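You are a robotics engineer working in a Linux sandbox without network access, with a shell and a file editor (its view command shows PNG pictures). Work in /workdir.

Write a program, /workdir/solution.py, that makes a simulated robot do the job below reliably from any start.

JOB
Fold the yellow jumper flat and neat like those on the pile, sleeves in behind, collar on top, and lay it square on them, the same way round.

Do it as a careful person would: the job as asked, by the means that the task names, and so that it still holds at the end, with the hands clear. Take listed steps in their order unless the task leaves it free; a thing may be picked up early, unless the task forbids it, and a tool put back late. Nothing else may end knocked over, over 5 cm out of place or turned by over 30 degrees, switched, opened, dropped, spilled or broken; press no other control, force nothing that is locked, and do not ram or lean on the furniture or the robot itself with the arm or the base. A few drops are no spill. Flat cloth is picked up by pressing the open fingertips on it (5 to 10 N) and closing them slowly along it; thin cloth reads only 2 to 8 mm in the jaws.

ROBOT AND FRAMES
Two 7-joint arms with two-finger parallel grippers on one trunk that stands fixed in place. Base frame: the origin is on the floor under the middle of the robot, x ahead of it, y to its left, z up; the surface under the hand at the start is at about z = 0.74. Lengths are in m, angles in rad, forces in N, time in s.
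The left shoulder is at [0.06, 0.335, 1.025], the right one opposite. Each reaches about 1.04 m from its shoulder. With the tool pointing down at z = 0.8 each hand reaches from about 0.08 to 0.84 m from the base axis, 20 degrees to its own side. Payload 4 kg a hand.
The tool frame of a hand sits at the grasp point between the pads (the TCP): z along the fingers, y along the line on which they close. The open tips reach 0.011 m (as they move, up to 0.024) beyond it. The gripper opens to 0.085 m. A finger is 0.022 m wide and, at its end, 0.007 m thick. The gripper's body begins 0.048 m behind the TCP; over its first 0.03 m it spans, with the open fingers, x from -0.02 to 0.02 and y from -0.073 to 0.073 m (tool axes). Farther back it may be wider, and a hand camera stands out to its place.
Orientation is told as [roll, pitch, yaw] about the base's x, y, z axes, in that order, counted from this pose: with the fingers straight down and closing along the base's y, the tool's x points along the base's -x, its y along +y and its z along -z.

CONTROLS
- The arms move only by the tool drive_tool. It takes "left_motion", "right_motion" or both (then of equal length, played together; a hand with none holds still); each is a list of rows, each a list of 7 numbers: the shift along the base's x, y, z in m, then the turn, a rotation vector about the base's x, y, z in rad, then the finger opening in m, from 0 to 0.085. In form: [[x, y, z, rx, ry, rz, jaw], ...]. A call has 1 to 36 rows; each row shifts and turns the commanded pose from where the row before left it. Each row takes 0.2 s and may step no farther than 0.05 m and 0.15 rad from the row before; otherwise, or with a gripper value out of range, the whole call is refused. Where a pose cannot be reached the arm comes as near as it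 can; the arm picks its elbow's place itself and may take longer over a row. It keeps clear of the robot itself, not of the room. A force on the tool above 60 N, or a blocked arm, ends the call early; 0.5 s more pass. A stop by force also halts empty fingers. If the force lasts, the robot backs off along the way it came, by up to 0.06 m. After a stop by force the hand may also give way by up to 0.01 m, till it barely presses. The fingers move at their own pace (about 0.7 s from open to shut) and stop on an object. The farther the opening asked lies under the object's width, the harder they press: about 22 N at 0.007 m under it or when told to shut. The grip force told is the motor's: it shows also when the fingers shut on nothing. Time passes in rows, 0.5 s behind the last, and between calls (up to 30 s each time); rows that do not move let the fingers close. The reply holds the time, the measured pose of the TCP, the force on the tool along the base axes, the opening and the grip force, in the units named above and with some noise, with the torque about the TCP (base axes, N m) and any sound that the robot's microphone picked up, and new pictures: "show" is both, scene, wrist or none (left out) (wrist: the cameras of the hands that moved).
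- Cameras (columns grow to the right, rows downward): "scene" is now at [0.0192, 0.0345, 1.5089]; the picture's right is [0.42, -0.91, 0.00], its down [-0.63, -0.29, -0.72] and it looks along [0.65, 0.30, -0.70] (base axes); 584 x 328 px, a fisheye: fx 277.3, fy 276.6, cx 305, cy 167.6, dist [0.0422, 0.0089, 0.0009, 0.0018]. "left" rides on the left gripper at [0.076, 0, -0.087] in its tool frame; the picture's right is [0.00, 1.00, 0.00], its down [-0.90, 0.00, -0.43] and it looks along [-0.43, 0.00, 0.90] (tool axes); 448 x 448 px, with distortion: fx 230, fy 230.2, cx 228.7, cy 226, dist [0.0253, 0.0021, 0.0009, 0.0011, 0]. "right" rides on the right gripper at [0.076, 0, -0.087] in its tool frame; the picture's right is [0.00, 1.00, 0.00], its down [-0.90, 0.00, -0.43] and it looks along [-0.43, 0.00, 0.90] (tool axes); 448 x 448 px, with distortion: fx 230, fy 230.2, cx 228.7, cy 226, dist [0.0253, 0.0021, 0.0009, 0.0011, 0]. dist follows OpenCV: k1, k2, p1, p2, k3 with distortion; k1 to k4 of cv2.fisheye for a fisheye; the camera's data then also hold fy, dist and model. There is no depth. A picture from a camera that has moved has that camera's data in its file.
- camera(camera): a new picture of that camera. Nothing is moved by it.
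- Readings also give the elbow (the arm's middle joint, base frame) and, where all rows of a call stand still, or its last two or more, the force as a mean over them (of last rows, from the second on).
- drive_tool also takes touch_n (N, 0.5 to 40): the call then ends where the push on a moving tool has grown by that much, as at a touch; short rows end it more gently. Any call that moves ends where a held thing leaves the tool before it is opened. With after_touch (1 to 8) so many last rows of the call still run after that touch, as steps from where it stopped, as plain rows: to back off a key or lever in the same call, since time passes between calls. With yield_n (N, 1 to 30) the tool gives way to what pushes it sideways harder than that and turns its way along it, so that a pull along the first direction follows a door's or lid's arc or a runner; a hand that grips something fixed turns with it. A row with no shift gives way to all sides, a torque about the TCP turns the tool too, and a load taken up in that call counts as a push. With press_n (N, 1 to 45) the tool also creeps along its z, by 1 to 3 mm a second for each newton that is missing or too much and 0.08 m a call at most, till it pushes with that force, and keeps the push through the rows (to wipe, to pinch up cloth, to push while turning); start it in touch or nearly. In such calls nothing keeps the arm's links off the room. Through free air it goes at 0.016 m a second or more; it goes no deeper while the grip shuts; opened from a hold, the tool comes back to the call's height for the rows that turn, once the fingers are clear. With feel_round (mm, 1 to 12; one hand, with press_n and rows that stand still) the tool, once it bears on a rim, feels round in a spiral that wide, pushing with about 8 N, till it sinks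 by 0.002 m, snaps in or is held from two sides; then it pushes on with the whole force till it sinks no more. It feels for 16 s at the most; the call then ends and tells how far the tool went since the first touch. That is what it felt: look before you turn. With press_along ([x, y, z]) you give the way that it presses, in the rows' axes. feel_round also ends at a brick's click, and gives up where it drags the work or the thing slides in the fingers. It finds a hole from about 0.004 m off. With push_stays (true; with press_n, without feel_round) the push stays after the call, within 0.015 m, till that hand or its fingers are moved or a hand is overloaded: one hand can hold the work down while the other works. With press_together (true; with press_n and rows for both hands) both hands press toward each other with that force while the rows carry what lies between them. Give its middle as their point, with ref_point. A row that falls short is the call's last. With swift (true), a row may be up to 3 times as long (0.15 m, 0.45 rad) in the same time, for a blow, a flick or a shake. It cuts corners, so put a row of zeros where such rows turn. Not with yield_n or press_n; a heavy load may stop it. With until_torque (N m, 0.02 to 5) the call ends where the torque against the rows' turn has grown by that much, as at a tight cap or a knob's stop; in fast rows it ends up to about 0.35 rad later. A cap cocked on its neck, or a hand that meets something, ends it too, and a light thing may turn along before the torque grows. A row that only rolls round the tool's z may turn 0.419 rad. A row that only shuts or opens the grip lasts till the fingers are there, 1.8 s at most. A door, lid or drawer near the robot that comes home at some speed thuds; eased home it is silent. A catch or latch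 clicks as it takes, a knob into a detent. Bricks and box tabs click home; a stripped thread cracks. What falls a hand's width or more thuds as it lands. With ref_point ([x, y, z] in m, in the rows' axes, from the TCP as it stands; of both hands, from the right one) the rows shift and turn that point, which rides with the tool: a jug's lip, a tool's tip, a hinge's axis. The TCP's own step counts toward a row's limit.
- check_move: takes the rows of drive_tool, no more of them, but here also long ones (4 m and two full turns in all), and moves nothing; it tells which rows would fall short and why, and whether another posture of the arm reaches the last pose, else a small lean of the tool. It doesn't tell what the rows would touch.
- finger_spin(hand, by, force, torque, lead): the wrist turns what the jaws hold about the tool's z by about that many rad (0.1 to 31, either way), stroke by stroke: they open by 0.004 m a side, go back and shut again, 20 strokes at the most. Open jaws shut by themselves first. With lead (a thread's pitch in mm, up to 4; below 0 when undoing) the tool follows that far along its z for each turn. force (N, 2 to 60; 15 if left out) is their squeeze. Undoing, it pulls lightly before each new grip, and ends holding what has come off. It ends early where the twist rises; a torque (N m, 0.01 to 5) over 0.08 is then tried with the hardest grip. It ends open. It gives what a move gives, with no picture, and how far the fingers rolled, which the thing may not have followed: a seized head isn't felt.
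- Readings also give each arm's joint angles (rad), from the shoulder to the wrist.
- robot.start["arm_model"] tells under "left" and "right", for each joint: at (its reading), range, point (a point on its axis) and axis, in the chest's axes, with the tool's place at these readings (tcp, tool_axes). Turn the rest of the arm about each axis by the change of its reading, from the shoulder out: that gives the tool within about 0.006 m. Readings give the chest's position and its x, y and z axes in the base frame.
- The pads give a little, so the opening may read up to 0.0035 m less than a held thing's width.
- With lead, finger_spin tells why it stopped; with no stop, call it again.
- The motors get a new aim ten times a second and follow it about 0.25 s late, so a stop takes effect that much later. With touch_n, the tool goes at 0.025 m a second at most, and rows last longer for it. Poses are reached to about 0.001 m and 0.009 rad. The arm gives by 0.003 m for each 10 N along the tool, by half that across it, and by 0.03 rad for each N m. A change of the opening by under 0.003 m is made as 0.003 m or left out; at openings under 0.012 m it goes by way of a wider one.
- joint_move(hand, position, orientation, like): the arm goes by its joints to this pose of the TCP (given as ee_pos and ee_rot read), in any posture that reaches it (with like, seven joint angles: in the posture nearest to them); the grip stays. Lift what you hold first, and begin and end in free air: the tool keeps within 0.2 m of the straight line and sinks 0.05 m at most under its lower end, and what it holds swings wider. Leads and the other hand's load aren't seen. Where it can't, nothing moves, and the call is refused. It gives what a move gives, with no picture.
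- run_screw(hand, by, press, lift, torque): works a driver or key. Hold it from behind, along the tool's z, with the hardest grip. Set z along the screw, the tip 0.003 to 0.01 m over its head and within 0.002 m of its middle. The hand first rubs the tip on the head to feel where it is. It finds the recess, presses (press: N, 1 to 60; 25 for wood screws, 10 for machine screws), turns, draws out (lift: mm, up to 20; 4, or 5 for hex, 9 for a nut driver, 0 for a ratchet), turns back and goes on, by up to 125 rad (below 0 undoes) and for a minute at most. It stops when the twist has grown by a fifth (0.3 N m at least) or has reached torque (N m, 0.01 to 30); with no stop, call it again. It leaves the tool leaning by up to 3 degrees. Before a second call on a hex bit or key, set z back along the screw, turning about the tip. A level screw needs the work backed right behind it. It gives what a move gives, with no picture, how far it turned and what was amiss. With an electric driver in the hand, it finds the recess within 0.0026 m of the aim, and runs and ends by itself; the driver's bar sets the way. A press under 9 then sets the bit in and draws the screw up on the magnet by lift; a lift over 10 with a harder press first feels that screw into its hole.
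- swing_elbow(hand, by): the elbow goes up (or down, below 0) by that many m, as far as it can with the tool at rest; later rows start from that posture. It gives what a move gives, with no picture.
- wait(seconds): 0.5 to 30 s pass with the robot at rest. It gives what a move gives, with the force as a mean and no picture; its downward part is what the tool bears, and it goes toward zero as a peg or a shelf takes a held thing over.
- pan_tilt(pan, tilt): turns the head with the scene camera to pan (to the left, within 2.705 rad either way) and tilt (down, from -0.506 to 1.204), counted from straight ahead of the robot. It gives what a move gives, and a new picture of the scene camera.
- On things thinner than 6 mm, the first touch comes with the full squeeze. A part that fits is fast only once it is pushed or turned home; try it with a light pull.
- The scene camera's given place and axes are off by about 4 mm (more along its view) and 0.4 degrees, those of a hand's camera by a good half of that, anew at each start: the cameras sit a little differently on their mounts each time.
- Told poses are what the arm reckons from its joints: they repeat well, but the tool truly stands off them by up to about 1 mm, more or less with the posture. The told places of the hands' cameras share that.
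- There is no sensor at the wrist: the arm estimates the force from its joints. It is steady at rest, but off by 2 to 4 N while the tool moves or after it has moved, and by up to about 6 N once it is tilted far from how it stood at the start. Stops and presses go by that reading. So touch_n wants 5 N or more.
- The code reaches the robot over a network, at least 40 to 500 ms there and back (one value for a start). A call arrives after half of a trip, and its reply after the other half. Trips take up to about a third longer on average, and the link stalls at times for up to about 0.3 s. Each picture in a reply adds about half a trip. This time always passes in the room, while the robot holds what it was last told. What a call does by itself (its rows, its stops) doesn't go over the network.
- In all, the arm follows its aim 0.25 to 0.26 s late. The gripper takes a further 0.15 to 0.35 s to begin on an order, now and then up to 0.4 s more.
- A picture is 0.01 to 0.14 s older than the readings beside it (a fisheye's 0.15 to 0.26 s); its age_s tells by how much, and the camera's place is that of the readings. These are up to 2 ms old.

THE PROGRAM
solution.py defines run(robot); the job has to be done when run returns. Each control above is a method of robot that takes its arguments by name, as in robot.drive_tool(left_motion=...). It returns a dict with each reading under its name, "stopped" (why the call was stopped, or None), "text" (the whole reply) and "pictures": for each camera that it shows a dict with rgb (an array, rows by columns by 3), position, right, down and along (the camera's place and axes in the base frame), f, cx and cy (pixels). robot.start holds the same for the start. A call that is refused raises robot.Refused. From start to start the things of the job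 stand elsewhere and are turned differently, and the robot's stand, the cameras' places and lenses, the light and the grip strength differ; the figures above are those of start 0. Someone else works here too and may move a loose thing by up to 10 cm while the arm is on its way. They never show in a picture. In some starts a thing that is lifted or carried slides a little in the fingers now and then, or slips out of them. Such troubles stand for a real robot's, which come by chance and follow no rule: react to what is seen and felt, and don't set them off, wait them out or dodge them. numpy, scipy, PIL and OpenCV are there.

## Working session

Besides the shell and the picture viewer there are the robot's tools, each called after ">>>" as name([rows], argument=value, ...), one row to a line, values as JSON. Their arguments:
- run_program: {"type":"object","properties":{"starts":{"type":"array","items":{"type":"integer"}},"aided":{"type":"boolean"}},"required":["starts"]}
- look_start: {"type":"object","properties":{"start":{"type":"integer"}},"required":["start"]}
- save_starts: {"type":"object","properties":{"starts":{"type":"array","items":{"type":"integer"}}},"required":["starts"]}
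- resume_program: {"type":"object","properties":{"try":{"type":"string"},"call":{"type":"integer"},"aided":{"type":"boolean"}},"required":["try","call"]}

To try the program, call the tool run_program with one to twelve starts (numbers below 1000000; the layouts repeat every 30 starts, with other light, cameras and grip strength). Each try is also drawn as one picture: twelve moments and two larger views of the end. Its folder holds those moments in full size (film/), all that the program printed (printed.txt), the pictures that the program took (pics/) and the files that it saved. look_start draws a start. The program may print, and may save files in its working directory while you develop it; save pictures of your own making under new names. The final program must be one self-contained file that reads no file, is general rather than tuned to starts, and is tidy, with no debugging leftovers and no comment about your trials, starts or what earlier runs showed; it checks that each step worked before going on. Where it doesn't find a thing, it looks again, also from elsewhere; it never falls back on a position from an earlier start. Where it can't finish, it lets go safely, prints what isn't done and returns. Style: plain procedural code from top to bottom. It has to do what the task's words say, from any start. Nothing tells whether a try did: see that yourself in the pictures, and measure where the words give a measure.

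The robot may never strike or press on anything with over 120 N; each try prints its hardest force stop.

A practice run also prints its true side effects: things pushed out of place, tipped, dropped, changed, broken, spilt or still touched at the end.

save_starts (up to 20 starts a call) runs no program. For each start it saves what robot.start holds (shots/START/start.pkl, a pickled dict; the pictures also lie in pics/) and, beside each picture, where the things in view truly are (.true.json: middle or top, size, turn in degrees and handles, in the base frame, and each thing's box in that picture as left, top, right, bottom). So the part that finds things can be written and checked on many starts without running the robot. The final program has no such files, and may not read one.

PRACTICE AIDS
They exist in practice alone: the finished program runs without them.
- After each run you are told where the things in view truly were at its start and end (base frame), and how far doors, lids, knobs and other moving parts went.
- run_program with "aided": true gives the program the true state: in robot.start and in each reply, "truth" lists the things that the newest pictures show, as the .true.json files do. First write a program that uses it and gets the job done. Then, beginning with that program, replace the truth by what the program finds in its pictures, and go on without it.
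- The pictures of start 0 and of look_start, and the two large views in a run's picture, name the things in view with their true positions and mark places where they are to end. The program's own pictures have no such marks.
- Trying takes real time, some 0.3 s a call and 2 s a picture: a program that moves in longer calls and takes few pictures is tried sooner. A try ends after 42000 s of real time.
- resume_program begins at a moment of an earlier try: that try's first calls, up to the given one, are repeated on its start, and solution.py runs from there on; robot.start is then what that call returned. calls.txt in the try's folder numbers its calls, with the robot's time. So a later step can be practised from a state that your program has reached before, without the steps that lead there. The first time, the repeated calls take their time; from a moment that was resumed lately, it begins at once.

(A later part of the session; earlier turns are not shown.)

```bash
cd /workdir; cat dev/z.py dev/pk.py dev/m.py; for s in 120 123 129 135 140 146 134 125 122 144 127 130; do echo "=== $s"; grep -E "^(\{|GRIP|body \(|open short|spine|top|packet|HEIGHT|hem left|lay |final|SETBACK|better)" runs/015_start$s/log.txt | cut -c1-220 | tail -22; done
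```

```text
#!/usr/bin/env python3
# z.py out run cols half px start:n ... : zoomed top views, turned into the body frame, with a 5 cm grid of ticks
import sys,glob,re,cv2,numpy as np; sys.path.insert(0,'/workdir/dev'); import cam
out,run,cols,half,px=sys.argv[1],sys.argv[2],int(sys.argv[3]),float(sys.argv[4]),int(sys.argv[5]); ims=[]
for a in sys.argv[6:]:
    s,n,*o=a.split(':'); d=f'runs/{run}_start{s}'; p=cam.load(glob.glob(f'{d}/{int(n):03d}_*.png')[0]); log=open(d+'/log.txt').read()
    num=lambda l:np.array([float(x) for x in re.findall(r'-?\d+\.\d*',l)])
    if o and o[0]=='p': b=num([l for l in log.split('\n') if l.startswith('pile')][-1]); c=b[:2]; z=.805; v0=0
    else:
        head=log[:log.index('pic %03d_'%int(n))+600]; b=num([l for l in head.split('\n') if l.startswith('body')][-1]); v0=float(o[0]) if o else .18; c=b[:2]+v0*b[2:4]; z=.746+.008*(v0>.2)
    ax=b[2:4]; lf=np.array([-ax[1],ax[0]]); t=np.linspace(half,-half,px); V,U=np.meshgrid(t,t,indexing='ij'); P=c+V[...,None]*ax+U[...,None]*lf
    uv=cam.project(p,np.dstack([P,V*0+z])).astype(np.float32); im=cv2.remap(p['rgb'],uv[...,0],uv[...,1],cv2.INTER_CUBIC)[...,::-1].copy()
    im=cv2.convertScaleAbs(im,alpha=140/max(np.median(im[...,1]),60)); k=lambda x:int((half-x)/2/half*(px-1))
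    for x in np.arange(-.4,.41,.05): cv2.line(im,(k(x),px-1),(k(x),px-(14 if abs(x)<.01 else 6)),(255,255,255),1); cv2.line(im,(0,k(x-v0)),(14 if abs(x)<.01 else 6,k(x-v0)),(255,255,255),1)
    for x in (-.092,.092):
        for y in range(0,px,12): cv2.line(im,(k(x),y),(k(x),y+2),(255,0,0),1)
    cv2.putText(im,s+' '+n,(16,12),0,.45,(0,0,255),1); ims.append(im)
ims+=[ims[0]*0]*(-len(ims)%cols); cv2.imwrite(out,np.vstack([np.hstack(ims[i:i+cols]) for i in range(0,len(ims),cols)]))
#!/usr/bin/env python3
# pk.py out run cols half px start:n[:p] : top views around the packet (from the cloth mask) or the pile
import sys,glob,re,cv2,numpy as np; sys.path.insert(0,'/workdir/dev'); import cam
out,run,cols,half,px=sys.argv[1],sys.argv[2],int(sys.argv[3]),float(sys.argv[4]),int(sys.argv[5]); ims=[]
num=lambda l:np.array([float(x) for x in re.findall(r'-?\d+\.\d*',l)])
for a in sys.argv[6:]:
    s,n,*o=a.split(':'); d=f'runs/{run}_start{s}'; log=open(d+'/log.txt').read()
    if n=='': ims.append(np.zeros((px,px,3),np.uint8)); continue
    n=int(n) if int(n)>0 else int(sorted(glob.glob(d+'/[0-9]*.png'))[-1].split('/')[-1][:3])
    p=cam.load(glob.glob(f'{d}/{n:03d}_*.png')[0]); head=log[:log.index('pic %03d_'%n)+600]
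    if o and o[0] in 'pP': b=num([l for l in head.split('\n') if l.startswith('pile')][-1]); c=b[:2]; z=.803 if o[0]=='p' else .791
    else:
        b=num([l for l in head.split('\n') if l.startswith('body')][-1]); P=np.argwhere(np.load(f'{d}/{n:03d}_cloth.npz')['mask'])*.002+[.1,-.9]; c=P.mean(0); z=.752
    ax=b[2:4]; lf=np.array([-ax[1],ax[0]]); t=np.linspace(half,-half,px); V,U=np.meshgrid(t,t,indexing='ij'); P=c+V[...,None]*ax+U[...,None]*lf
    uv=cam.project(p,np.dstack([P,V*0+z])).astype(np.float32); im=cv2.remap(p['rgb'],uv[...,0],uv[...,1],cv2.INTER_CUBIC)[...,::-1].copy()
    im=cv2.convertScaleAbs(im,alpha=140/max(np.median(im[...,1]),60)); k=lambda x:int((half-x)/2/half*(px-1))
    for x in (-.092,.092):
        for y in range(0,px,12): cv2.line(im,(k(x),y),(k(x),y+2),(255,0,0),1); cv2.line(im,(y,k(x)),(y+2,k(x)),(255,0,0),1)
    cv2.putText(im,f'{s} {n}',(4,12),0,.45,(0,0,255),1); ims.append(im)
ims+=[ims[0]*0]*(-len(ims)%cols); cv2.imwrite(out,np.vstack([np.hstack(ims[i:i+cols]) for i in range(0,len(ims),cols)]))
#!/usr/bin/env python3
# montage: m.py out cols scale files...
import sys,cv2,numpy as np,os
out,cols,sc=sys.argv[1],int(sys.argv[2]),float(sys.argv[3])
ims=[]
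for f in sys.argv[4:]:
    im=cv2.imread(f); im=cv2.resize(im,None,fx=sc,fy=sc,interpolation=cv2.INTER_CUBIC if sc>1 else cv2.INTER_AREA)
    p=f.split('/'); cv2.putText(im,(p[1] if len(p)>2 else '')+' '+p[-1][:-4],(3,14),0,0.45,(0,0,255),1); ims.append(im)
H=max(i.shape[0] for i in ims);W=max(i.shape[1] for i in ims)
ims=[cv2.copyMakeBorder(i,0,H-i.shape[0],0,W-i.shape[1],0) for i in ims]
ims+=[ims[0]*0]*(-len(ims)%cols)
cv2.imwrite(out,np.vstack([np.hstack(ims[i:i+cols]) for i in range(0,len(ims),cols)]))
=== 120
HEIGHT top 0.031 centre 0.007
GRIP l 3.1 lean 0.03 yaw off 0.00
HEIGHT top 0.033 centre 0.009
better (array([0.696, 0.446]), array([0.972, 0.234])) (array([0.561, 0.326]), array([ 0.965, -0.261])) 2.9274 0.8086
HEIGHT top 0.033 centre 0.008
better (array([0.566, 0.33 ]), array([ 0.98 , -0.201])) (array([0.566, 0.33 ]), array([ 0.955, -0.297])) 0.7618 0.6991
spine 0.014 -0.0013 [86. 80. 88. 91. 93. 94. 94.] [86. 87. 93. 96. 96. 96. 91.]
top 0.182 hem 0.151
GRIP r 2.3 lean 0.13 yaw off -0.00
GRIP l 2.3 lean 0.13 yaw off 0.00
HEIGHT top 0.046 centre 0.015
packet (array([0.644, 0.315]), array([ 0.99 , -0.142])) [0.184 0.165] fill 0.9647 (array([ 0.005, -0.019]), np.float64(-3.0554818095815897))
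better (array([0.644, 0.315]), array([ 0.99 , -0.142])) (array([0.449, 0.345]), array([ 0.99 , -0.142])) 0.8521 0.0971
HEIGHT top 0.044 centre 0.014
packet (array([0.451, 0.345]), array([ 0.99 , -0.141])) [0.183 0.165] fill 0.9652 (array([ 0.006, -0.018]), np.float64(-3.042843619151938))
better (array([0.451, 0.345]), array([ 0.99 , -0.141])) (array([0.451, 0.345]), array([ 0.99 , -0.141])) 0.0181 0.0181
GRIP l 9.4 lean 0.17 yaw off 0.00 r 6.2 lean 0.17 yaw off 0.00
hem left left 0.0
hem left right 0.0
lay 0.075 0.7 0.431
final [ 0.004 -0.002] 0.0033 overhang 0.011 [-0.088  0.098 -0.084  0.082]
HEIGHT top 0.093 centre 0.066
=== 123
HEIGHT top 0.040 centre 0.005
GRIP l 3.5 lean 0.03 yaw off 0.00
HEIGHT top 0.040 centre 0.006
GRIP l 2.8 lean 0.03 yaw off 0.00
HEIGHT top 0.040 centre 0.006
GRIP l 3.8 lean 0.03 yaw off 0.00
HEIGHT top 0.034 centre 0.007
GRIP l 3.5 lean 0.03 yaw off 0.00
HEIGHT top 0.038 centre 0.009
spine -0.0053 0.0061 [88. 86. 92. 94. 96. 95. 97.] [73. 76. 77. 79. 85. 88. 85.]
top 0.185 hem 0.182
GRIP l 1.0 lean 0.13 yaw off -0.00
SETBACK the cloth has slipped from the fingers
HEIGHT top 0.062 centre 0.014
spine 0.0057 0.0059 [ 0. 54. 92. 95. 96. 96. 97.] [ 0. 32. 76. 79. 85. 88. 84.]
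SETBACK the sides are not folded neatly
HEIGHT top 0.062 centre 0.014
spine 0.0025 0.0057 [ 0. 54. 92. 95. 96. 95. 97.] [ 0. 31. 76. 80. 86. 88. 85.]
SETBACK the sides are not folded neatly
HEIGHT top 0.062 centre 0.014
SETBACK a fold did not work
HEIGHT top 0.062 centre 0.014
=== 129
HEIGHT top 0.035 centre 0.007
GRIP l 4.1 lean 0.03 yaw off 0.00
HEIGHT top 0.035 centre 0.009
better (array([0.637, 0.443]), array([ 0.997, -0.073])) (array([0.487, 0.428]), array([ 0.963, -0.27 ])) 2.1936 1.1734
HEIGHT top 0.032 centre 0.008
better (array([0.49 , 0.428]), array([ 0.965, -0.263])) (array([0.49 , 0.428]), array([ 0.965, -0.263])) 1.0964 1.0964
spine 0.0171 0.0054 [87. 84. 95. 97. 97. 96. 97.] [80. 79. 81. 86. 86. 85. 80.]
top 0.181 hem 0.187
GRIP r 3.1 lean 0.30 yaw off 0.00
GRIP l 2.4 lean 0.13 yaw off 0.00
HEIGHT top 0.044 centre 0.015
packet (array([0.588, 0.408]), array([ 0.988, -0.156])) [0.179 0.173] fill 0.975 (array([ 0.005, -0.014]), np.float64(-3.097990609295744))
better (array([0.588, 0.408]), array([ 0.988, -0.156])) (array([ 0.648, -0.042]), array([0.941, 0.337])) 1.042 0.2887
HEIGHT top 0.041 centre 0.014
packet (array([ 0.652, -0.033]), array([0.946, 0.324])) [0.18  0.175] fill 0.9655 (array([ 0.005, -0.014]), np.float64(-3.092098082857081))
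better (array([ 0.652, -0.033]), array([0.946, 0.324])) (array([ 0.652, -0.033]), array([0.974, 0.228])) 0.0468 0.0183
GRIP l 6.5 lean 0.17 yaw off 0.00 r 7.1 lean 0.17 yaw off 0.00
hem left left 0.0
hem left right 0.0
lay 0.075 0.7 -0.3916
final [-0.009 -0.001] -0.0392 overhang 0.0105 [-0.097  0.087 -0.09   0.084]
HEIGHT top 0.094 centre 0.066
=== 135
body (array([0.515, 0.259]), array([-0.386,  0.923])) 0.302 white 0.0003
GRIP l 3.9 lean 0.03 yaw off 0.00
GRIP r 7.3 lean 0.99 yaw off -0.78
HEIGHT top 0.040 centre 0.007
body (array([0.654, 0.393]), array([-0.954, -0.301])) 0.224 white 0.0024
GRIP l 6.8 lean 0.06 yaw off 0.00
GRIP r 4.4 lean 0.81 yaw off -0.45
GRIP l 3.6 lean 0.72 yaw off 0.06
HEIGHT top 0.024 centre 0.005
body (array([0.542, 0.424]), array([-0.97 , -0.243])) 0.217 white 0.0
open short 0.0812
GRIP l 3.1 lean 0.03 yaw off 0.00 r 2.3 lean 0.03 yaw off 0.00
HEIGHT top 0.027 centre 0.004
body (array([0.411, 0.372]), array([0.923, 0.386])) 0.318 white 0.0101
GRIP l 5.7 lean 0.03 yaw off 0.00
GRIP r 7.3 lean 0.75 yaw off -0.75
HEIGHT top 0.039 centre 0.007
body (array([0.634, 0.39 ]), array([-0.95 , -0.313])) 0.212 white 0.0
open short 0.1153
GRIP l 4.4 lean 0.03 yaw off 0.00 r 2.9 lean 0.03 yaw off -0.00
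SETBACK the jumper does not lie flat
HEIGHT top 0.040 centre 0.005
=== 140
GRIP l 3.5 lean 0.03 yaw off 0.00
HEIGHT top 0.031 centre 0.007
GRIP l 3.5 lean 0.03 yaw off 0.00
HEIGHT top 0.036 centre 0.009
better (array([0.596, 0.391]), array([0.976, 0.218])) (array([0.506, 0.301]), array([ 0.836, -0.548])) 1.4529 0.4116
HEIGHT top 0.031 centre 0.009
better (array([0.514, 0.305]), array([ 0.892, -0.451])) (array([0.514, 0.29 ]), array([ 0.843, -0.538])) 0.3479 0.275
spine 0.0332 -0.0032 [77. 77. 80. 84. 87. 89. 83.] [86. 88. 91. 95. 92. 86. 79.]
top 0.18 hem 0.183
GRIP r 3.2 lean 0.13 yaw off 0.00
GRIP l 2.4 lean 0.13 yaw off 0.00
HEIGHT top 0.046 centre 0.016
packet (array([0.603, 0.257]), array([ 0.929, -0.369])) [0.175 0.175] fill 0.929 (array([ 0.003, -0.009]), np.float64(-3.0512135698406153))
HEIGHT top 0.041 centre 0.014
packet (array([0.601, 0.262]), array([ 0.932, -0.363])) [0.166 0.177] fill 0.9619 (array([ 0.001, -0.01 ]), np.float64(-3.0399762145005473))
better (array([0.601, 0.262]), array([ 0.932, -0.363])) (array([0.571, 0.247]), array([ 0.963, -0.269])) 0.239 0.0961
GRIP l 8.0 lean 0.17 yaw off 0.00 r 8.3 lean 0.18 yaw off 0.00
hem left left 0.0
hem left right 0.0
lay 0.075 0.7 0.982
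final [-0.008  0.003] -0.0137 overhang 0.013 [-0.1    0.08  -0.085  0.09 ]
HEIGHT top 0.097 centre 0.067
=== 146
HEIGHT top 0.048 centre 0.008
GRIP l 2.6 lean 0.27 yaw off 0.00
HEIGHT top 0.048 centre 0.008
GRIP l 4.5 lean 0.03 yaw off 0.00
HEIGHT top 0.038 centre 0.008
GRIP l 3.5 lean 0.04 yaw off 0.00
HEIGHT top 0.035 centre 0.009
spine 0.0128 -0.0009 [90. 84. 89. 90. 90. 87. 88.] [88. 90. 93. 94. 93. 87. 85.]
top 0.184 hem 0.182
GRIP l 1.6 lean 0.13 yaw off 0.00
HEIGHT top 0.053 centre 0.016
packet (array([0.751, 0.435]), array([0.921, 0.389])) [0.182 0.193] fill 0.943 (array([ 0.   , -0.056]), np.float64(-3.0431823176795096))
better (array([0.751, 0.435]), array([0.921, 0.389])) (array([0.526, 0.24 ]), array([ 1.   , -0.001])) 2.9977 0.1684
HEIGHT top 0.051 centre 0.015
packet (array([0.532, 0.245]), array([ 1.  , -0.01])) [0.181 0.194] fill 0.9363 (array([-0.   , -0.051]), np.float64(-3.0033865630787577))
better (array([0.532, 0.245]), array([ 1.  , -0.01])) (array([0.532, 0.245]), array([ 1.  , -0.01])) 0.0136 0.0136
GRIP l 3.5 lean 0.17 yaw off 0.00 r 8.3 lean 0.17 yaw off 0.00
hem left left 0.0
hem left right 0.0
lay 0.075 0.7 -0.294
SETBACK the jumper does not lie neatly on the pile
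HEIGHT top 0.080 centre 0.040
=== 134
HEIGHT top 0.032 centre 0.007
GRIP l 3.1 lean 0.03 yaw off 0.00
HEIGHT top 0.034 centre 0.009
better (array([0.433, 0.051]), array([-1.   , -0.026])) (array([0.523, 0.006]), array([-1.   , -0.026])) 0.5115 0.0406
HEIGHT top 0.033 centre 0.008
better (array([0.52 , 0.009]), array([-1.   , -0.004])) (array([0.52 , 0.009]), array([-1.   , -0.004])) 0.0007 0.0007
spine 0.0046 -0.0024 [81. 84. 88. 90. 89. 88. 89.] [85. 87. 93. 97. 96. 93. 90.]
top 0.184 hem 0.184
GRIP r 0.0 lean 0.25 yaw off 0.00
GRIP r 0.0 lean 0.28 yaw off 0.00
GRIP r 1.9 lean 0.33 yaw off 0.00
GRIP l 3.6 lean 0.16 yaw off 0.00
HEIGHT top 0.047 centre 0.015
packet (array([0.416, 0.006]), array([-0.998,  0.067])) [0.185 0.174] fill 0.9779 (array([ 0.004, -0.012]), np.float64(-0.04402756381514772))
better (array([0.416, 0.006]), array([-0.998,  0.067])) (array([0.416, 0.006]), array([-0.998,  0.067])) 0.0024 0.0024
GRIP l 6.7 lean 0.17 yaw off 0.00 r 7.7 lean 0.17 yaw off 0.00
hem left left 0.125
hem left right 0.5
lay 0.015 0.0 0.1551
final [0.    0.014] -0.1776 overhang 0.0104 [-0.097  0.095 -0.08   0.087]
final [-0.003  0.005] -0.067 overhang 0.0101 [-0.097  0.091 -0.082  0.083]
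HEIGHT top 0.096 centre 0.068
=== 125
GRIP l 4.2 lean 0.03 yaw off 0.00
HEIGHT top 0.039 centre 0.007
GRIP l 3.0 lean 0.04 yaw off 0.00
HEIGHT top 0.039 centre 0.007
GRIP r 3.4 lean 0.03 yaw off 0.00
HEIGHT top 0.040 centre 0.008
GRIP l 3.0 lean 0.03 yaw off 0.00
HEIGHT top 0.045 centre 0.009
spine 0.0293 0.003 [83. 85. 92. 96. 95. 93. 94.] [85. 83. 86. 87. 87. 84. 80.]
top 0.184 hem 0.187
GRIP l 2.3 lean 0.13 yaw off 0.00
HEIGHT top 0.059 centre 0.018
packet (array([0.33 , 0.068]), array([-0.999, -0.046])) [0.176 0.192] fill 0.9788 (array([-0.001, -0.06 ]), np.float64(0.025523223771292347))
better (array([0.33 , 0.068]), array([-0.999, -0.046])) (array([0.345, 0.053]), array([-0.999,  0.054])) 0.1274 0.0282
GRIP l 6.8 lean 0.18 yaw off 0.00 r 4.6 lean 0.17 yaw off 0.00
hem left left 0.25
hem left right 0.0625
lay 0.075 0.7 -0.3996
final [-0.017 -0.001] 0.161 overhang 0.0185 [-0.105  0.084 -0.091  0.087]
final [-0.014  0.002] 0.141 overhang 0.0188 [-0.106  0.084 -0.091  0.087]
final [-0.007  0.   ] 0.1083 overhang 0.0155 [-0.102  0.085 -0.098  0.087]
HEIGHT top 0.100 centre 0.067
=== 122
better (array([0.583, 0.2  ]), array([ 0.828, -0.561])) (array([0.583, 0.2  ]), array([ 0.768, -0.64 ])) 0.1596 0.0374
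spine -0.014 0.0023 [85. 87. 88. 88. 88. 85. 81.] [78. 79. 78. 87. 89. 83. 78.]
top 0.183 hem 0.177
GRIP r 2.3 lean 0.13 yaw off 0.00
GRIP l 3.6 lean 0.13 yaw off -0.00
HEIGHT top 0.046 centre 0.016
packet (array([0.658, 0.147]), array([ 0.803, -0.595])) [0.176 0.169] fill 0.9536 (array([-0.003, -0.007]), np.float64(3.0809456178845123))
SETBACK forced
HEIGHT top 0.046 centre 0.016
GRIP r 6.0 lean 0.00 yaw off 0.00
SETBACK the trailing end does not show
HEIGHT top 0.097 centre 0.032
GRIP r 6.8 lean 0.00 yaw off 0.00
GRIP l 4.8 lean 0.00 yaw off 0.00
GRIP r 7.2 lean 0.00 yaw off 0.00
HEIGHT top 0.025 centre 0.007
body (array([0.657, 0.064]), array([-0.986, -0.167])) 0.224 white 0.0
open short 0.0
GRIP l 3.2 lean 0.03 yaw off 0.00 r 2.9 lean 0.03 yaw off 0.00
HEIGHT top 0.023 centre 0.004
body (array([0.548, 0.035]), array([0.986, 0.165])) 0.367 white 0.0002
HEIGHT top 0.023 centre 0.004
=== 144
better (array([0.707, 0.185]), array([0.995, 0.095])) (array([0.707, 0.185]), array([0.995, 0.095])) 0.0 0.0
GRIP l 4.4 lean 0.03 yaw off 0.00
HEIGHT top 0.040 centre 0.005
GRIP l 2.4 lean 0.24 yaw off 0.00
HEIGHT top 0.038 centre 0.005
GRIP l 3.5 lean 0.03 yaw off 0.00
HEIGHT top 0.038 centre 0.006
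GRIP l 2.0 lean 0.48 yaw off 0.00
HEIGHT top 0.038 centre 0.007
GRIP l 4.0 lean 0.03 yaw off 0.00
HEIGHT top 0.038 centre 0.007
GRIP l 3.3 lean 0.60 yaw off -0.09
HEIGHT top 0.040 centre 0.010
spine -0.0154 0.0034 [90. 93. 87. 89. 89. 88. 86.] [78. 80. 83. 85. 85. 84. 82.]
top 0.181 hem 0.184
GRIP l 2.0 lean 0.13 yaw off 0.00
HEIGHT top 0.059 centre 0.018
packet (array([0.798, 0.194]), array([0.997, 0.084])) [0.172 0.177] fill 0.9613 (array([-0.004, -0.047]), np.float64(3.1403740447170296))
HEIGHT top 0.049 centre 0.015
packet (array([0.797, 0.194]), array([0.997, 0.076])) [0.167 0.182] fill 0.9827 None
SETBACK the packet is not neat
HEIGHT top 0.049 centre 0.015
=== 127
better (array([0.709, 0.057]), array([0.998, 0.056])) (array([0.589, 0.177]), array([ 0.736, -0.677])) 1.365 0.2454
HEIGHT top 0.031 centre 0.009
better (array([0.59, 0.17]), array([ 0.75 , -0.661])) (array([0.59 , 0.185]), array([ 0.75 , -0.661])) 0.1128 0.0962
spine -0.0158 -0.0026 [83. 80. 84. 82. 80. 74. 78.] [83. 83. 85. 88. 89. 89. 85.]
top 0.179 hem 0.175
GRIP r 2.5 lean 0.13 yaw off 0.00
GRIP l 2.7 lean 0.13 yaw off 0.00
HEIGHT top 0.047 centre 0.016
packet (array([0.663, 0.109]), array([ 0.708, -0.706])) [0.172 0.172] fill 0.944 (array([ 0.002, -0.012]), np.float64(-0.09308813215753586))
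better (array([0.663, 0.109]), array([ 0.708, -0.706])) (array([0.663, 0.109]), array([ 0.96, -0.28])) 0.4518 0.0758
HEIGHT top 0.044 centre 0.015
packet (array([0.665, 0.11 ]), array([ 0.954, -0.3  ])) [0.171 0.173] fill 0.9471 (array([ 0.002, -0.013]), np.float64(3.0363133128202797))
better (array([0.665, 0.11 ]), array([ 0.954, -0.3  ])) (array([0.665, 0.11 ]), array([ 0.954, -0.3  ])) 0.0279 0.0279
GRIP l 7.5 lean 0.17 yaw off 0.00 r 6.0 lean 0.17 yaw off 0.00
hem left left 0.0
hem left right 0.0
lay 0.075 0.7 0.5261
final [0.018 0.004] 0.0367 overhang 0.0252 [-0.078  0.112 -0.082  0.09 ]
final [0.012 0.004] -0.0181 overhang 0.0215 [-0.078  0.109 -0.083  0.091]
final [0.013 0.003] -0.0339 overhang 0.0206 [-0.078  0.108 -0.084  0.09 ]
SETBACK forced
HEIGHT top 0.094 centre 0.066
=== 130
HEIGHT top 0.031 centre 0.006
GRIP l 3.0 lean 0.42 yaw off 0.00
HEIGHT top 0.036 centre 0.006
GRIP l 3.0 lean 0.03 yaw off 0.00
HEIGHT top 0.032 centre 0.007
GRIP l 4.1 lean 0.54 yaw off -0.18
HEIGHT top 0.034 centre 0.009
spine -0.0408 -0.0005 [85. 82. 85. 85. 85. 82. 77.] [74. 79. 84. 87. 93. 93. 88.]
top 0.179 hem 0.185
GRIP l 3.7 lean 0.13 yaw off 0.00
HEIGHT top 0.045 centre 0.016
packet (array([0.787, 0.195]), array([0.998, 0.069])) [0.171 0.173] fill 0.9486 (array([ 0.001, -0.01 ]), np.float64(3.127185915430294))
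better (array([0.787, 0.195]), array([0.998, 0.069])) (array([0.622, 0.105]), array([0.998, 0.069])) 1.961 0.0904
HEIGHT top 0.043 centre 0.015
packet (array([0.628, 0.107]), array([0.998, 0.063])) [0.172 0.175] fill 0.9503 (array([ 0.004, -0.011]), np.float64(-3.1370730316767146))
better (array([0.628, 0.107]), array([0.998, 0.063])) (array([0.613, 0.107]), array([0.998, 0.063])) 0.0319 0.0218
GRIP l 7.8 lean 0.17 yaw off 0.00 r 6.3 lean 0.17 yaw off 0.00
hem left left 0.0
hem left right 0.0
lay 0.075 0.7 0.3963
final [-0.005  0.009] -0.0584 overhang 0.0063 [-0.091  0.086 -0.081  0.093]
HEIGHT top 0.093 centre 0.067
```

```bash
cd /workdir; ls runs/015_start120/*.png | tail -14; for s in 120 129 140 134 125 127 130 146; do ls runs/015_start$s/*side_views*.png; done > /tmp/l.txt; cat /tmp/l.txt; A=""; for s in 120 129 140 134 125 127 130 146; do n=$(ls runs/015_start$s/*side_views*.png | head -1 | xargs basename | cut -c1-3); A="$A $s:$((10#$n)):p"; done; python3 dev/pk.py /tmp/a.png 015 4 0.14 380 $A; B=""; for s in 120 129 140 134 125 127 130 146; do B="$B $(ls runs/015_start$s/*side_views*.png | tail -1)"; done; python3 dev/m.py /tmp/b.png 4 0.9 $B
```

```text
runs/015_start120/068_measure_pile_left.png
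runs/015_start120/069_hover_right.png
runs/015_start120/070_hover_left.png
runs/015_start120/071_close_on_right.png
runs/015_start120/072_close_on_left.png
runs/015_start120/073_lift_packet_right.png
runs/015_start120/074_lift_packet_left.png
runs/015_start120/075_lay_on_pile_scene.png
runs/015_start120/076_lay_on_pile_right.png
runs/015_start120/077_lay_on_pile_left.png
runs/015_start120/078_square_up_left.png
runs/015_start120/079_side_views_left.png
runs/015_start120/080_side_views_right.png
runs/015_start120/film.png
runs/015_start120/079_side_views_left.png
runs/015_start120/080_side_views_right.png
runs/015_start129/075_side_views_left.png
runs/015_start129/076_side_views_right.png
runs/015_start140/073_side_views_left.png
runs/015_start140/074_side_views_right.png
runs/015_start134/072_side_views_left.png
runs/015_start134/073_side_views_right.png
runs/015_start125/069_side_views_left.png
runs/015_start125/070_side_views_right.png
runs/015_start127/077_side_views_right.png
runs/015_start127/078_side_views_left.png
runs/015_start130/068_side_views_right.png
runs/015_start130/069_side_views_left.png
runs/015_start146/072_side_views_right.png
runs/015_start146/073_side_views_left.png
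```

View /tmp/a.png

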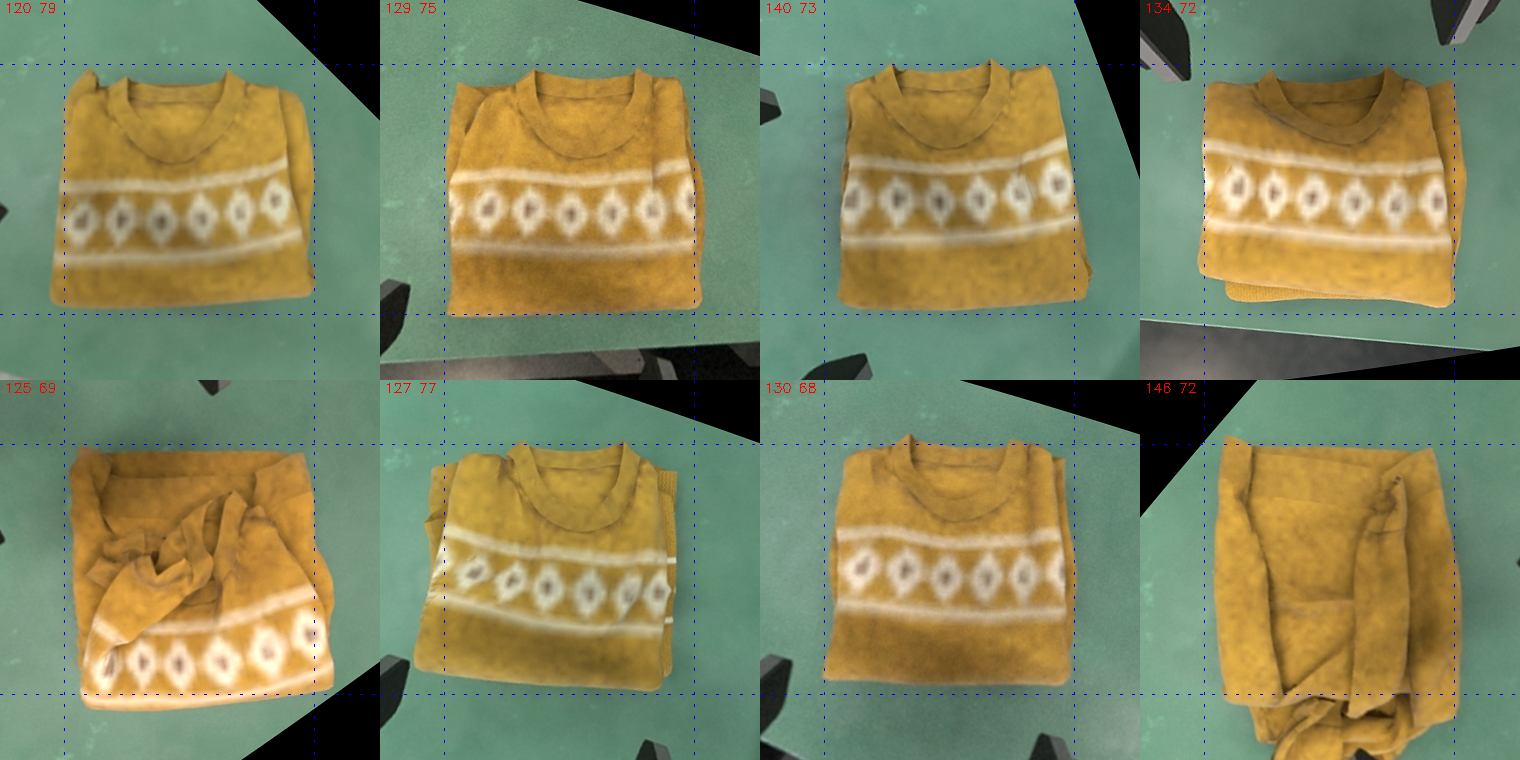

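View /tmp/b.png

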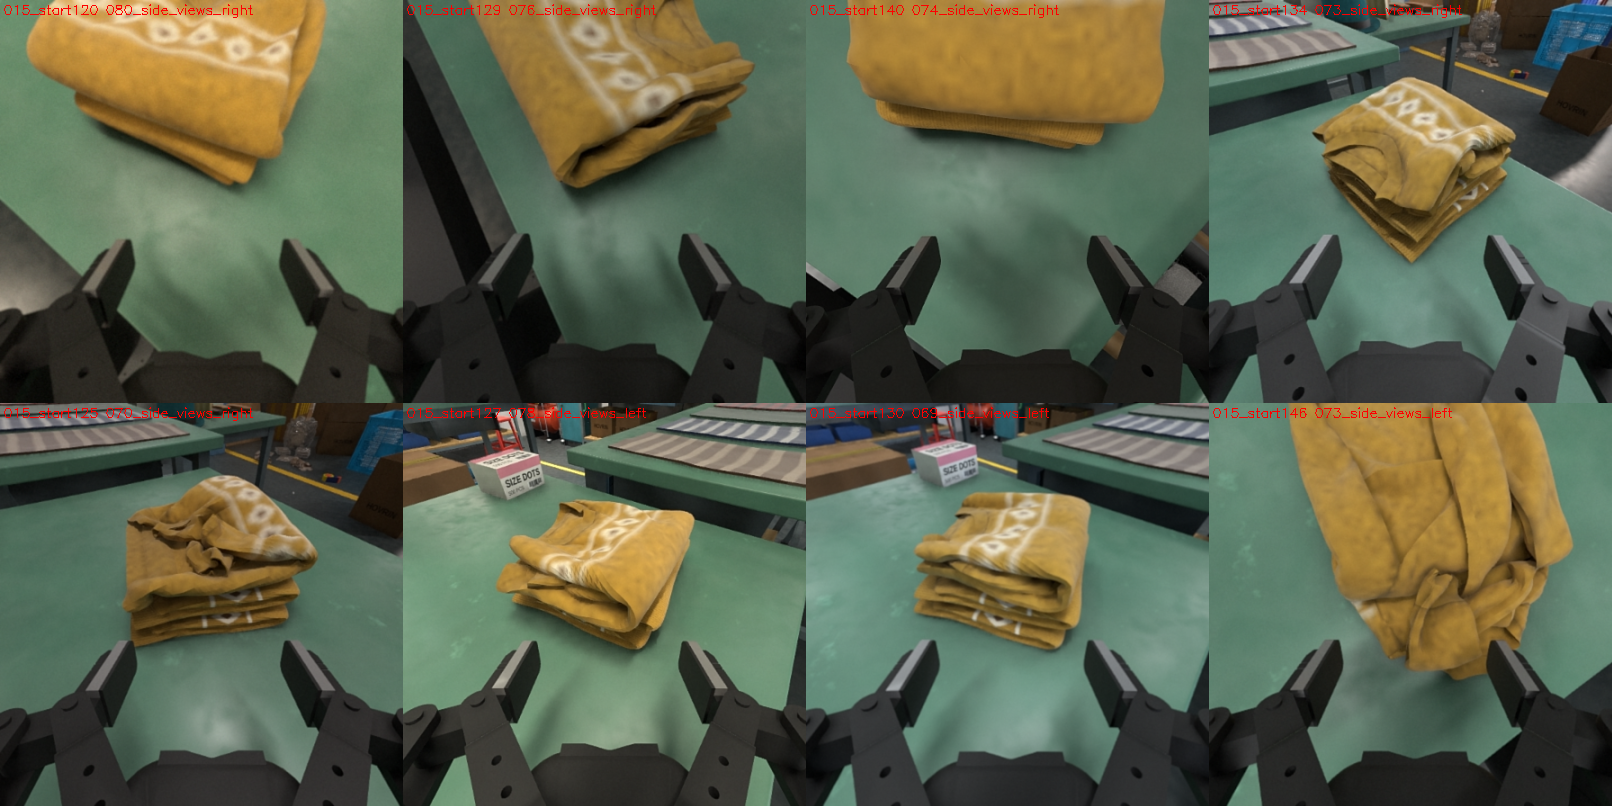

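```bash
cd /workdir; for s in 120 129; do grep "^truth" runs/015_start$s/log.txt | cut -c1-1500; done; for s in 120 123 129 135 140 146 134 125 122 144 127 130; do echo "=== $s"; grep -E "^(body \(|open short|hem \[|SETBACK|trail|  pic .*look_[lr])" runs/015_start$s/log.txt | cut -c1-130 | awk '/pic/{printf "%s ", $2; next} {print}' | head -24; done
```

```text
truth [{'name': 'yellow jumper', 'centre': [0.522, 0.085, 0.806], 'corners': [[0.433, 0.157, 0.813], [0.49, -0.019, 0.811], [0.63, 0.032, 0.8], [0.604, 0.183, 0.803]], 'top_z': 0.834, 'own_corners': [[0.599, 0.056, 0.801], [0.571, 0.125, 0.806], [0.571, 0.092, 0.802], [0.55, 0.12, 0.803]], 'lies_open': 0.22, 'neck': [0.611, 0.118, 0.793]}, {'name': 'folded yellow jumper', 'centre': [0.539, 0.082, 0.778], 'size': [0.184, 0.183, 0.026], 'yaw': -74.0, 'tilt': 0, 'foot_top_z': [0.766, 0.791]}, {'name': 'folded yellow jumper', 'centre': [0.54, 0.104, 0.753], 'size': [0.184, 0.183, 0.026], 'yaw': -76.0, 'tilt': 0, 'foot_top_z': [0.739, 0.767]}, {'name': 'scarf', 'centre': [0.558, -0.4, 0.803], 'corners': [[0.328, -0.487, 0.803], [0.786, -0.507, 0.803], [0.792, -0.319, 0.803], [0.334, -0.299, 0.803]], 'top_z': 0.806, 'own_corners': [[0.786, -0.507, 0.803], [0.792, -0.319, 0.803], [0.334, -0.299, 0.803], [0.328, -0.487, 0.803]], 'lies_open': 1.0}]
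truth [{'name': 'yellow jumper', 'centre': [0.353, 0.214, 0.806], 'corners': [[0.291, 0.313, 0.815], [0.293, 0.127, 0.798], [0.448, 0.133, 0.793], [0.459, 0.299, 0.802]], 'top_z': 0.835, 'own_corners': [[0.391, 0.167, 0.799], [0.409, 0.244, 0.799], [0.405, 0.195, 0.796], [0.373, 0.259, 0.807]], 'lies_open': 0.22, 'neck': [0.458, 0.203, 0.793]}, {'name': 'folded yellow jumper', 'centre': [0.374, 0.22, 0.778], 'size': [0.184, 0.183, 0.026], 'yaw': -93.0, 'tilt': 0, 'foot_top_z': [0.766, 0.791]}, {'name': 'folded yellow jumper', 'centre': [0.382, 0.227, 0.753], 'size': [0.184, 0.183, 0.026], 'yaw': -96.0, 'tilt': 0, 'foot_top_z': [0.739, 0.767]}, {'name': 'scarf', 'centre': [0.458, -0.35, 0.803], 'corners': [[0.228, -0.437, 0.803], [0.686, -0.457, 0.803], [0.692, -0.269, 0.803], [0.234, -0.249, 0.803]], 'top_z': 0.806, 'own_corners': [[0.686, -0.457, 0.803], [0.692, -0.269, 0.803], [0.234, -0.249, 0.803], [0.228, -0.437, 0.803]], 'lies_open': 1.0}]
=== 120
004_look_left hem [0.434 0.474 2.122] score 0.5251
trail 0.72 -0.0454
012_look_left hem [0.369 0.398 3.322] score 0.8957
body (array([0.578, 0.437]), array([-0.984, -0.179])) 0.214 white 0.0
open short 0.085
019_look_left hem [0.73  0.461 0.178] score 0.7903
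body (array([0.436, 0.4  ]), array([0.98, 0.2 ])) 0.299 white 0.0001
023_look_left hem [0.806 0.474 0.183] score 0.7744
body (array([0.475, 0.407]), array([0.98 , 0.198])) 0.338 white 0.0001
027_look_left hem [0.843 0.482 0.19 ] score 0.7602
body (array([0.514, 0.412]), array([0.978, 0.206])) 0.335 white 0.0001
031_look_left 035_look_left 039_look_left 043_look_left 047_look_left 051_look_left 055_look_left 063_look_left 067_look_left === 123
004_look_left hem [0.583 0.401 0.621] score 0.5225
trail 0.72 0.0541
012_look_left hem [0.339 0.434 3.425] score 0.8552
body (array([0.539, 0.493]), array([-0.96, -0.28])) 0.209 white 0.0
open short 0.1182
019_look_left hem [0.675 0.54  0.344] score 0.9473
body (array([0.4  , 0.435]), array([0.935, 0.356])) 0.296 white 0.0001
023_look_left hem [0.752 0.567 0.341] score 0.9468
body (array([0.407, 0.44 ]), array([0.939, 0.345])) 0.369 white 0.0
027_look_left 031_look_left 035_look_left 039_look_left 043_look_left 047_look_left SETBACK the cloth has slipped from the fingers
052_look_left SETBACK the sides are not folded neatly
054_look_left SETBACK the sides are not folded neatly
056_look_left SETBACK a fold did not work
=== 129
004_look_left hem [0.364 0.535 2.035] score 0.5267
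trail 0.72 -0.036
012_look_left hem [0.381 0.46  3.068] score 0.8401
body (array([0.59 , 0.445]), array([-0.997,  0.073])) 0.211 white 0.0
open short 0.0364
019_look_left hem [0.807 0.418 6.192] score 0.9672
body (array([0.441, 0.45 ]), array([ 0.996, -0.091])) 0.368 white 0.0002
023_look_left 027_look_left 031_look_left 035_look_left 039_look_left 043_look_left 047_look_left 051_look_left 059_look_left 063_look_right === 135
004_look_left hem [0.661 0.355 0.422] score 0.5142
trail 0.72 0.0672
012_look_left hem [0.384 0.349 3.45 ] score 0.8506
body (array([0.592, 0.413]), array([-0.955, -0.297])) 0.216 white 0.0059
trail 0.72 0.0272
020_look_left hem [0.399 0.536 1.967] score 0.748
body (array([0.515, 0.259]), array([-0.386,  0.923])) 0.302 white 0.0003
trail 0.72 0.0339
028_look_left hem [0.441 0.325 3.471] score 0.9028
body (array([0.654, 0.393]), array([-0.954, -0.301])) 0.224 white 0.0024
trail 0.72 0.112
trail 0.72 0.0031
039_look_left hem [0.329 0.373 3.456] score 0.8855
body (array([0.542, 0.424]), array([-0.97 , -0.243])) 0.217 white 0.0
open short 0.0812
046_look_left hem [0.701 0.494 0.364] score 0.7923
body (array([0.411, 0.372]), array([0.923, 0.386])) 0.318 white 0.0101
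trail 0.72 0.0251
054_look_left hem [0.434 0.324 3.46 ] score 0.9309
body (array([0.634, 0.39 ]), array([-0.95 , -0.313])) 0.212 white 0.0
open short 0.1153
SETBACK the jumper does not lie flat
=== 140
004_look_left hem [0.427 0.484 2.314] score 0.5279
trail 0.72 0.0194
012_look_left hem [0.327 0.35  3.307] score 0.8479
body (array([0.537, 0.385]), array([-0.986, -0.164])) 0.213 white 0.0
open short 0.0
019_look_left hem [0.782 0.427 0.229] score 0.9423
body (array([0.421, 0.349]), array([0.978, 0.21 ])) 0.371 white 0.0
023_look_left 027_look_left 031_look_left 035_look_left 039_look_left 043_look_left 047_look_left 055_look_left 061_look_left === 146
004_look_left hem [0.496 0.369 2.381] score 0.5257
trail 0.72 0.0543
012_look_left hem [0.396 0.279 3.476] score 0.8916
body (array([0.605, 0.346]), array([-0.952, -0.307])) 0.22 white 0.0
open short 0.0717
019_look_left hem [0.79  0.421 0.459] score 0.9042
body (array([0.481, 0.287]), array([0.914, 0.405])) 0.338 white 0.0
023_look_left hem [0.83  0.437 0.427] score 0.9374
body (array([0.499, 0.298]), array([0.92 , 0.391])) 0.36 white 0.0
027_look_left 031_look_left 035_look_left 039_look_left 043_look_left 047_look_left 051_look_left 056_look_left 060_look_left SETBACK the jumper does not lie neatly on the pile
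=== 134
004_look_left hem [0.743 0.139 5.479] score 0.53
trail 0.72 -0.0424
012_look_left hem [0.693 0.068 0.054] score 0.872
body (array([0.481, 0.056]), array([0.999, 0.054])) 0.212 white 0.0
open short 0.0
019_look_left hem [0.246 0.049 3.159] score 0.9177
body (array([0.613, 0.054]), array([-1.   , -0.012])) 0.369 white 0.0001
023_look_left 027_look_left 031_look_left 035_look_left 039_look_left 043_look_left 047_look_left 057_look_left === 125
004_look_left hem [0.76  0.234 5.339] score 0.527
trail 0.72 0.09
trail 0.72 -0.042
015_look_left hem [0.714 0.075 0.009] score 0.9254
body (array([0.486, 0.072]), array([1.   , 0.019])) 0.23 white 0.0
open short 0.0
022_look_left hem [0.233 0.071 3.164] score 0.9473
body (array([0.599, 0.077]), array([-1.   , -0.014])) 0.368 white 0.0002
026_look_left 030_look_left 034_look_left 038_look_left 042_look_left 046_look_left 051_look_left === 122
004_look_right hem [ 0.55  -0.036  2.321] score 0.5208
trail 0.72 -0.0484
012_look_left hem [0.454 0.021 3.337] score 0.9258
body (array([0.661, 0.062]), array([-0.981, -0.194])) 0.212 white 0.0001
open short 0.0
019_look_left hem [0.908 0.111 0.226] score 0.8965
body (array([0.554, 0.03 ]), array([0.975, 0.222])) 0.363 white 0.0001
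023_look_left 027_look_left 031_look_left 035_look_left 039_look_right 043_look_left 047_look_left 055_look_left SETBACK forced
058_look_left hem [0.57  0.172 2.489] score 0.6099
trail 0.72 1.4011
trail 0.5 0.2832
SETBACK the trailing end does not show
064_look_left hem [0.642 0.023 0.844] score 0.508
trail 0.72 1.4712
trail 0.5 0.0925
trail 0.72 -0.02
076_look_left hem [0.437 0.027 3.291] score 0.8878
body (array([0.657, 0.064]), array([-0.986, -0.167])) 0.224 white 0.0
open short 0.0
083_look_left hem [0.909 0.095 0.167] score 0.9665
body (array([0.548, 0.035]), array([0.986, 0.165])) 0.367 white 0.0002
=== 144
004_look_right hem [0.549 0.004 2.194] score 0.5281
trail 0.72 -0.0498
012_look_left hem [0.422 0.169 3.21 ] score 0.8369
body (array([0.636, 0.184]), array([-0.998, -0.068])) 0.214 white 0.0002
open short 0.0
019_look_left hem [0.889 0.203 0.096] score 0.865
body (array([0.525, 0.168]), array([0.995, 0.095])) 0.366 white 0.0002
023_look_left 027_look_left 031_look_left 035_look_left 039_look_left 043_look_left 048_look_left 054_look_left SETBACK the packet is not neat
=== 127
004_look_right hem [ 0.713 -0.049  0.417] score 0.5138
trail 0.72 -0.038
012_look_left hem [0.435 0.046 3.196] score 0.8739
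body (array([0.645, 0.058]), array([-0.999, -0.055])) 0.21 white 0.0
open short 0.0
019_look_left hem [0.887 0.063 0.058] score 0.9352
body (array([0.525, 0.045]), array([0.999, 0.051])) 0.363 white 0.0001
023_look_left 027_look_left 031_look_left 035_look_left 039_look_right 043_look_left 047_look_left 055_look_left 059_look_left SETBACK forced
=== 130
004_look_left hem [0.527 0.202 1.8  ] score 0.523
trail 0.72 -0.0363
012_look_left hem [0.438 0.171 3.21 ] score 0.8431
body (array([0.648, 0.185]), array([-0.998, -0.068])) 0.211 white 0.0001
open short 0.125
019_look_left hem [0.771 0.194 0.097] score 0.8957
body (array([0.504, 0.168]), array([0.995, 0.097])) 0.269 white 0.0001
023_look_left hem [0.876 0.204 0.078] score 0.879
body (array([0.51 , 0.178]), array([0.997, 0.072])) 0.368 white 0.0001
027_look_left 031_look_left 035_look_left 039_look_left 043_look_left 047_look_left 052_look_left 056_look_left 
```

```bash
cd /workdir; python3 dev/m.py /tmp/a.png 5 0.72 runs/015_start135/*look_left.png runs/015_start120/0{12,19,23,27,55}_look_left.png runs/015_start146/0{19,23}_look_left.png; python3 dev/m.py /tmp/b.png 3 0.9 runs/015_start135/*lay_by_cuffs*.png runs/015_start135/*take_lowest*.png
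```

```text
(no output)
```

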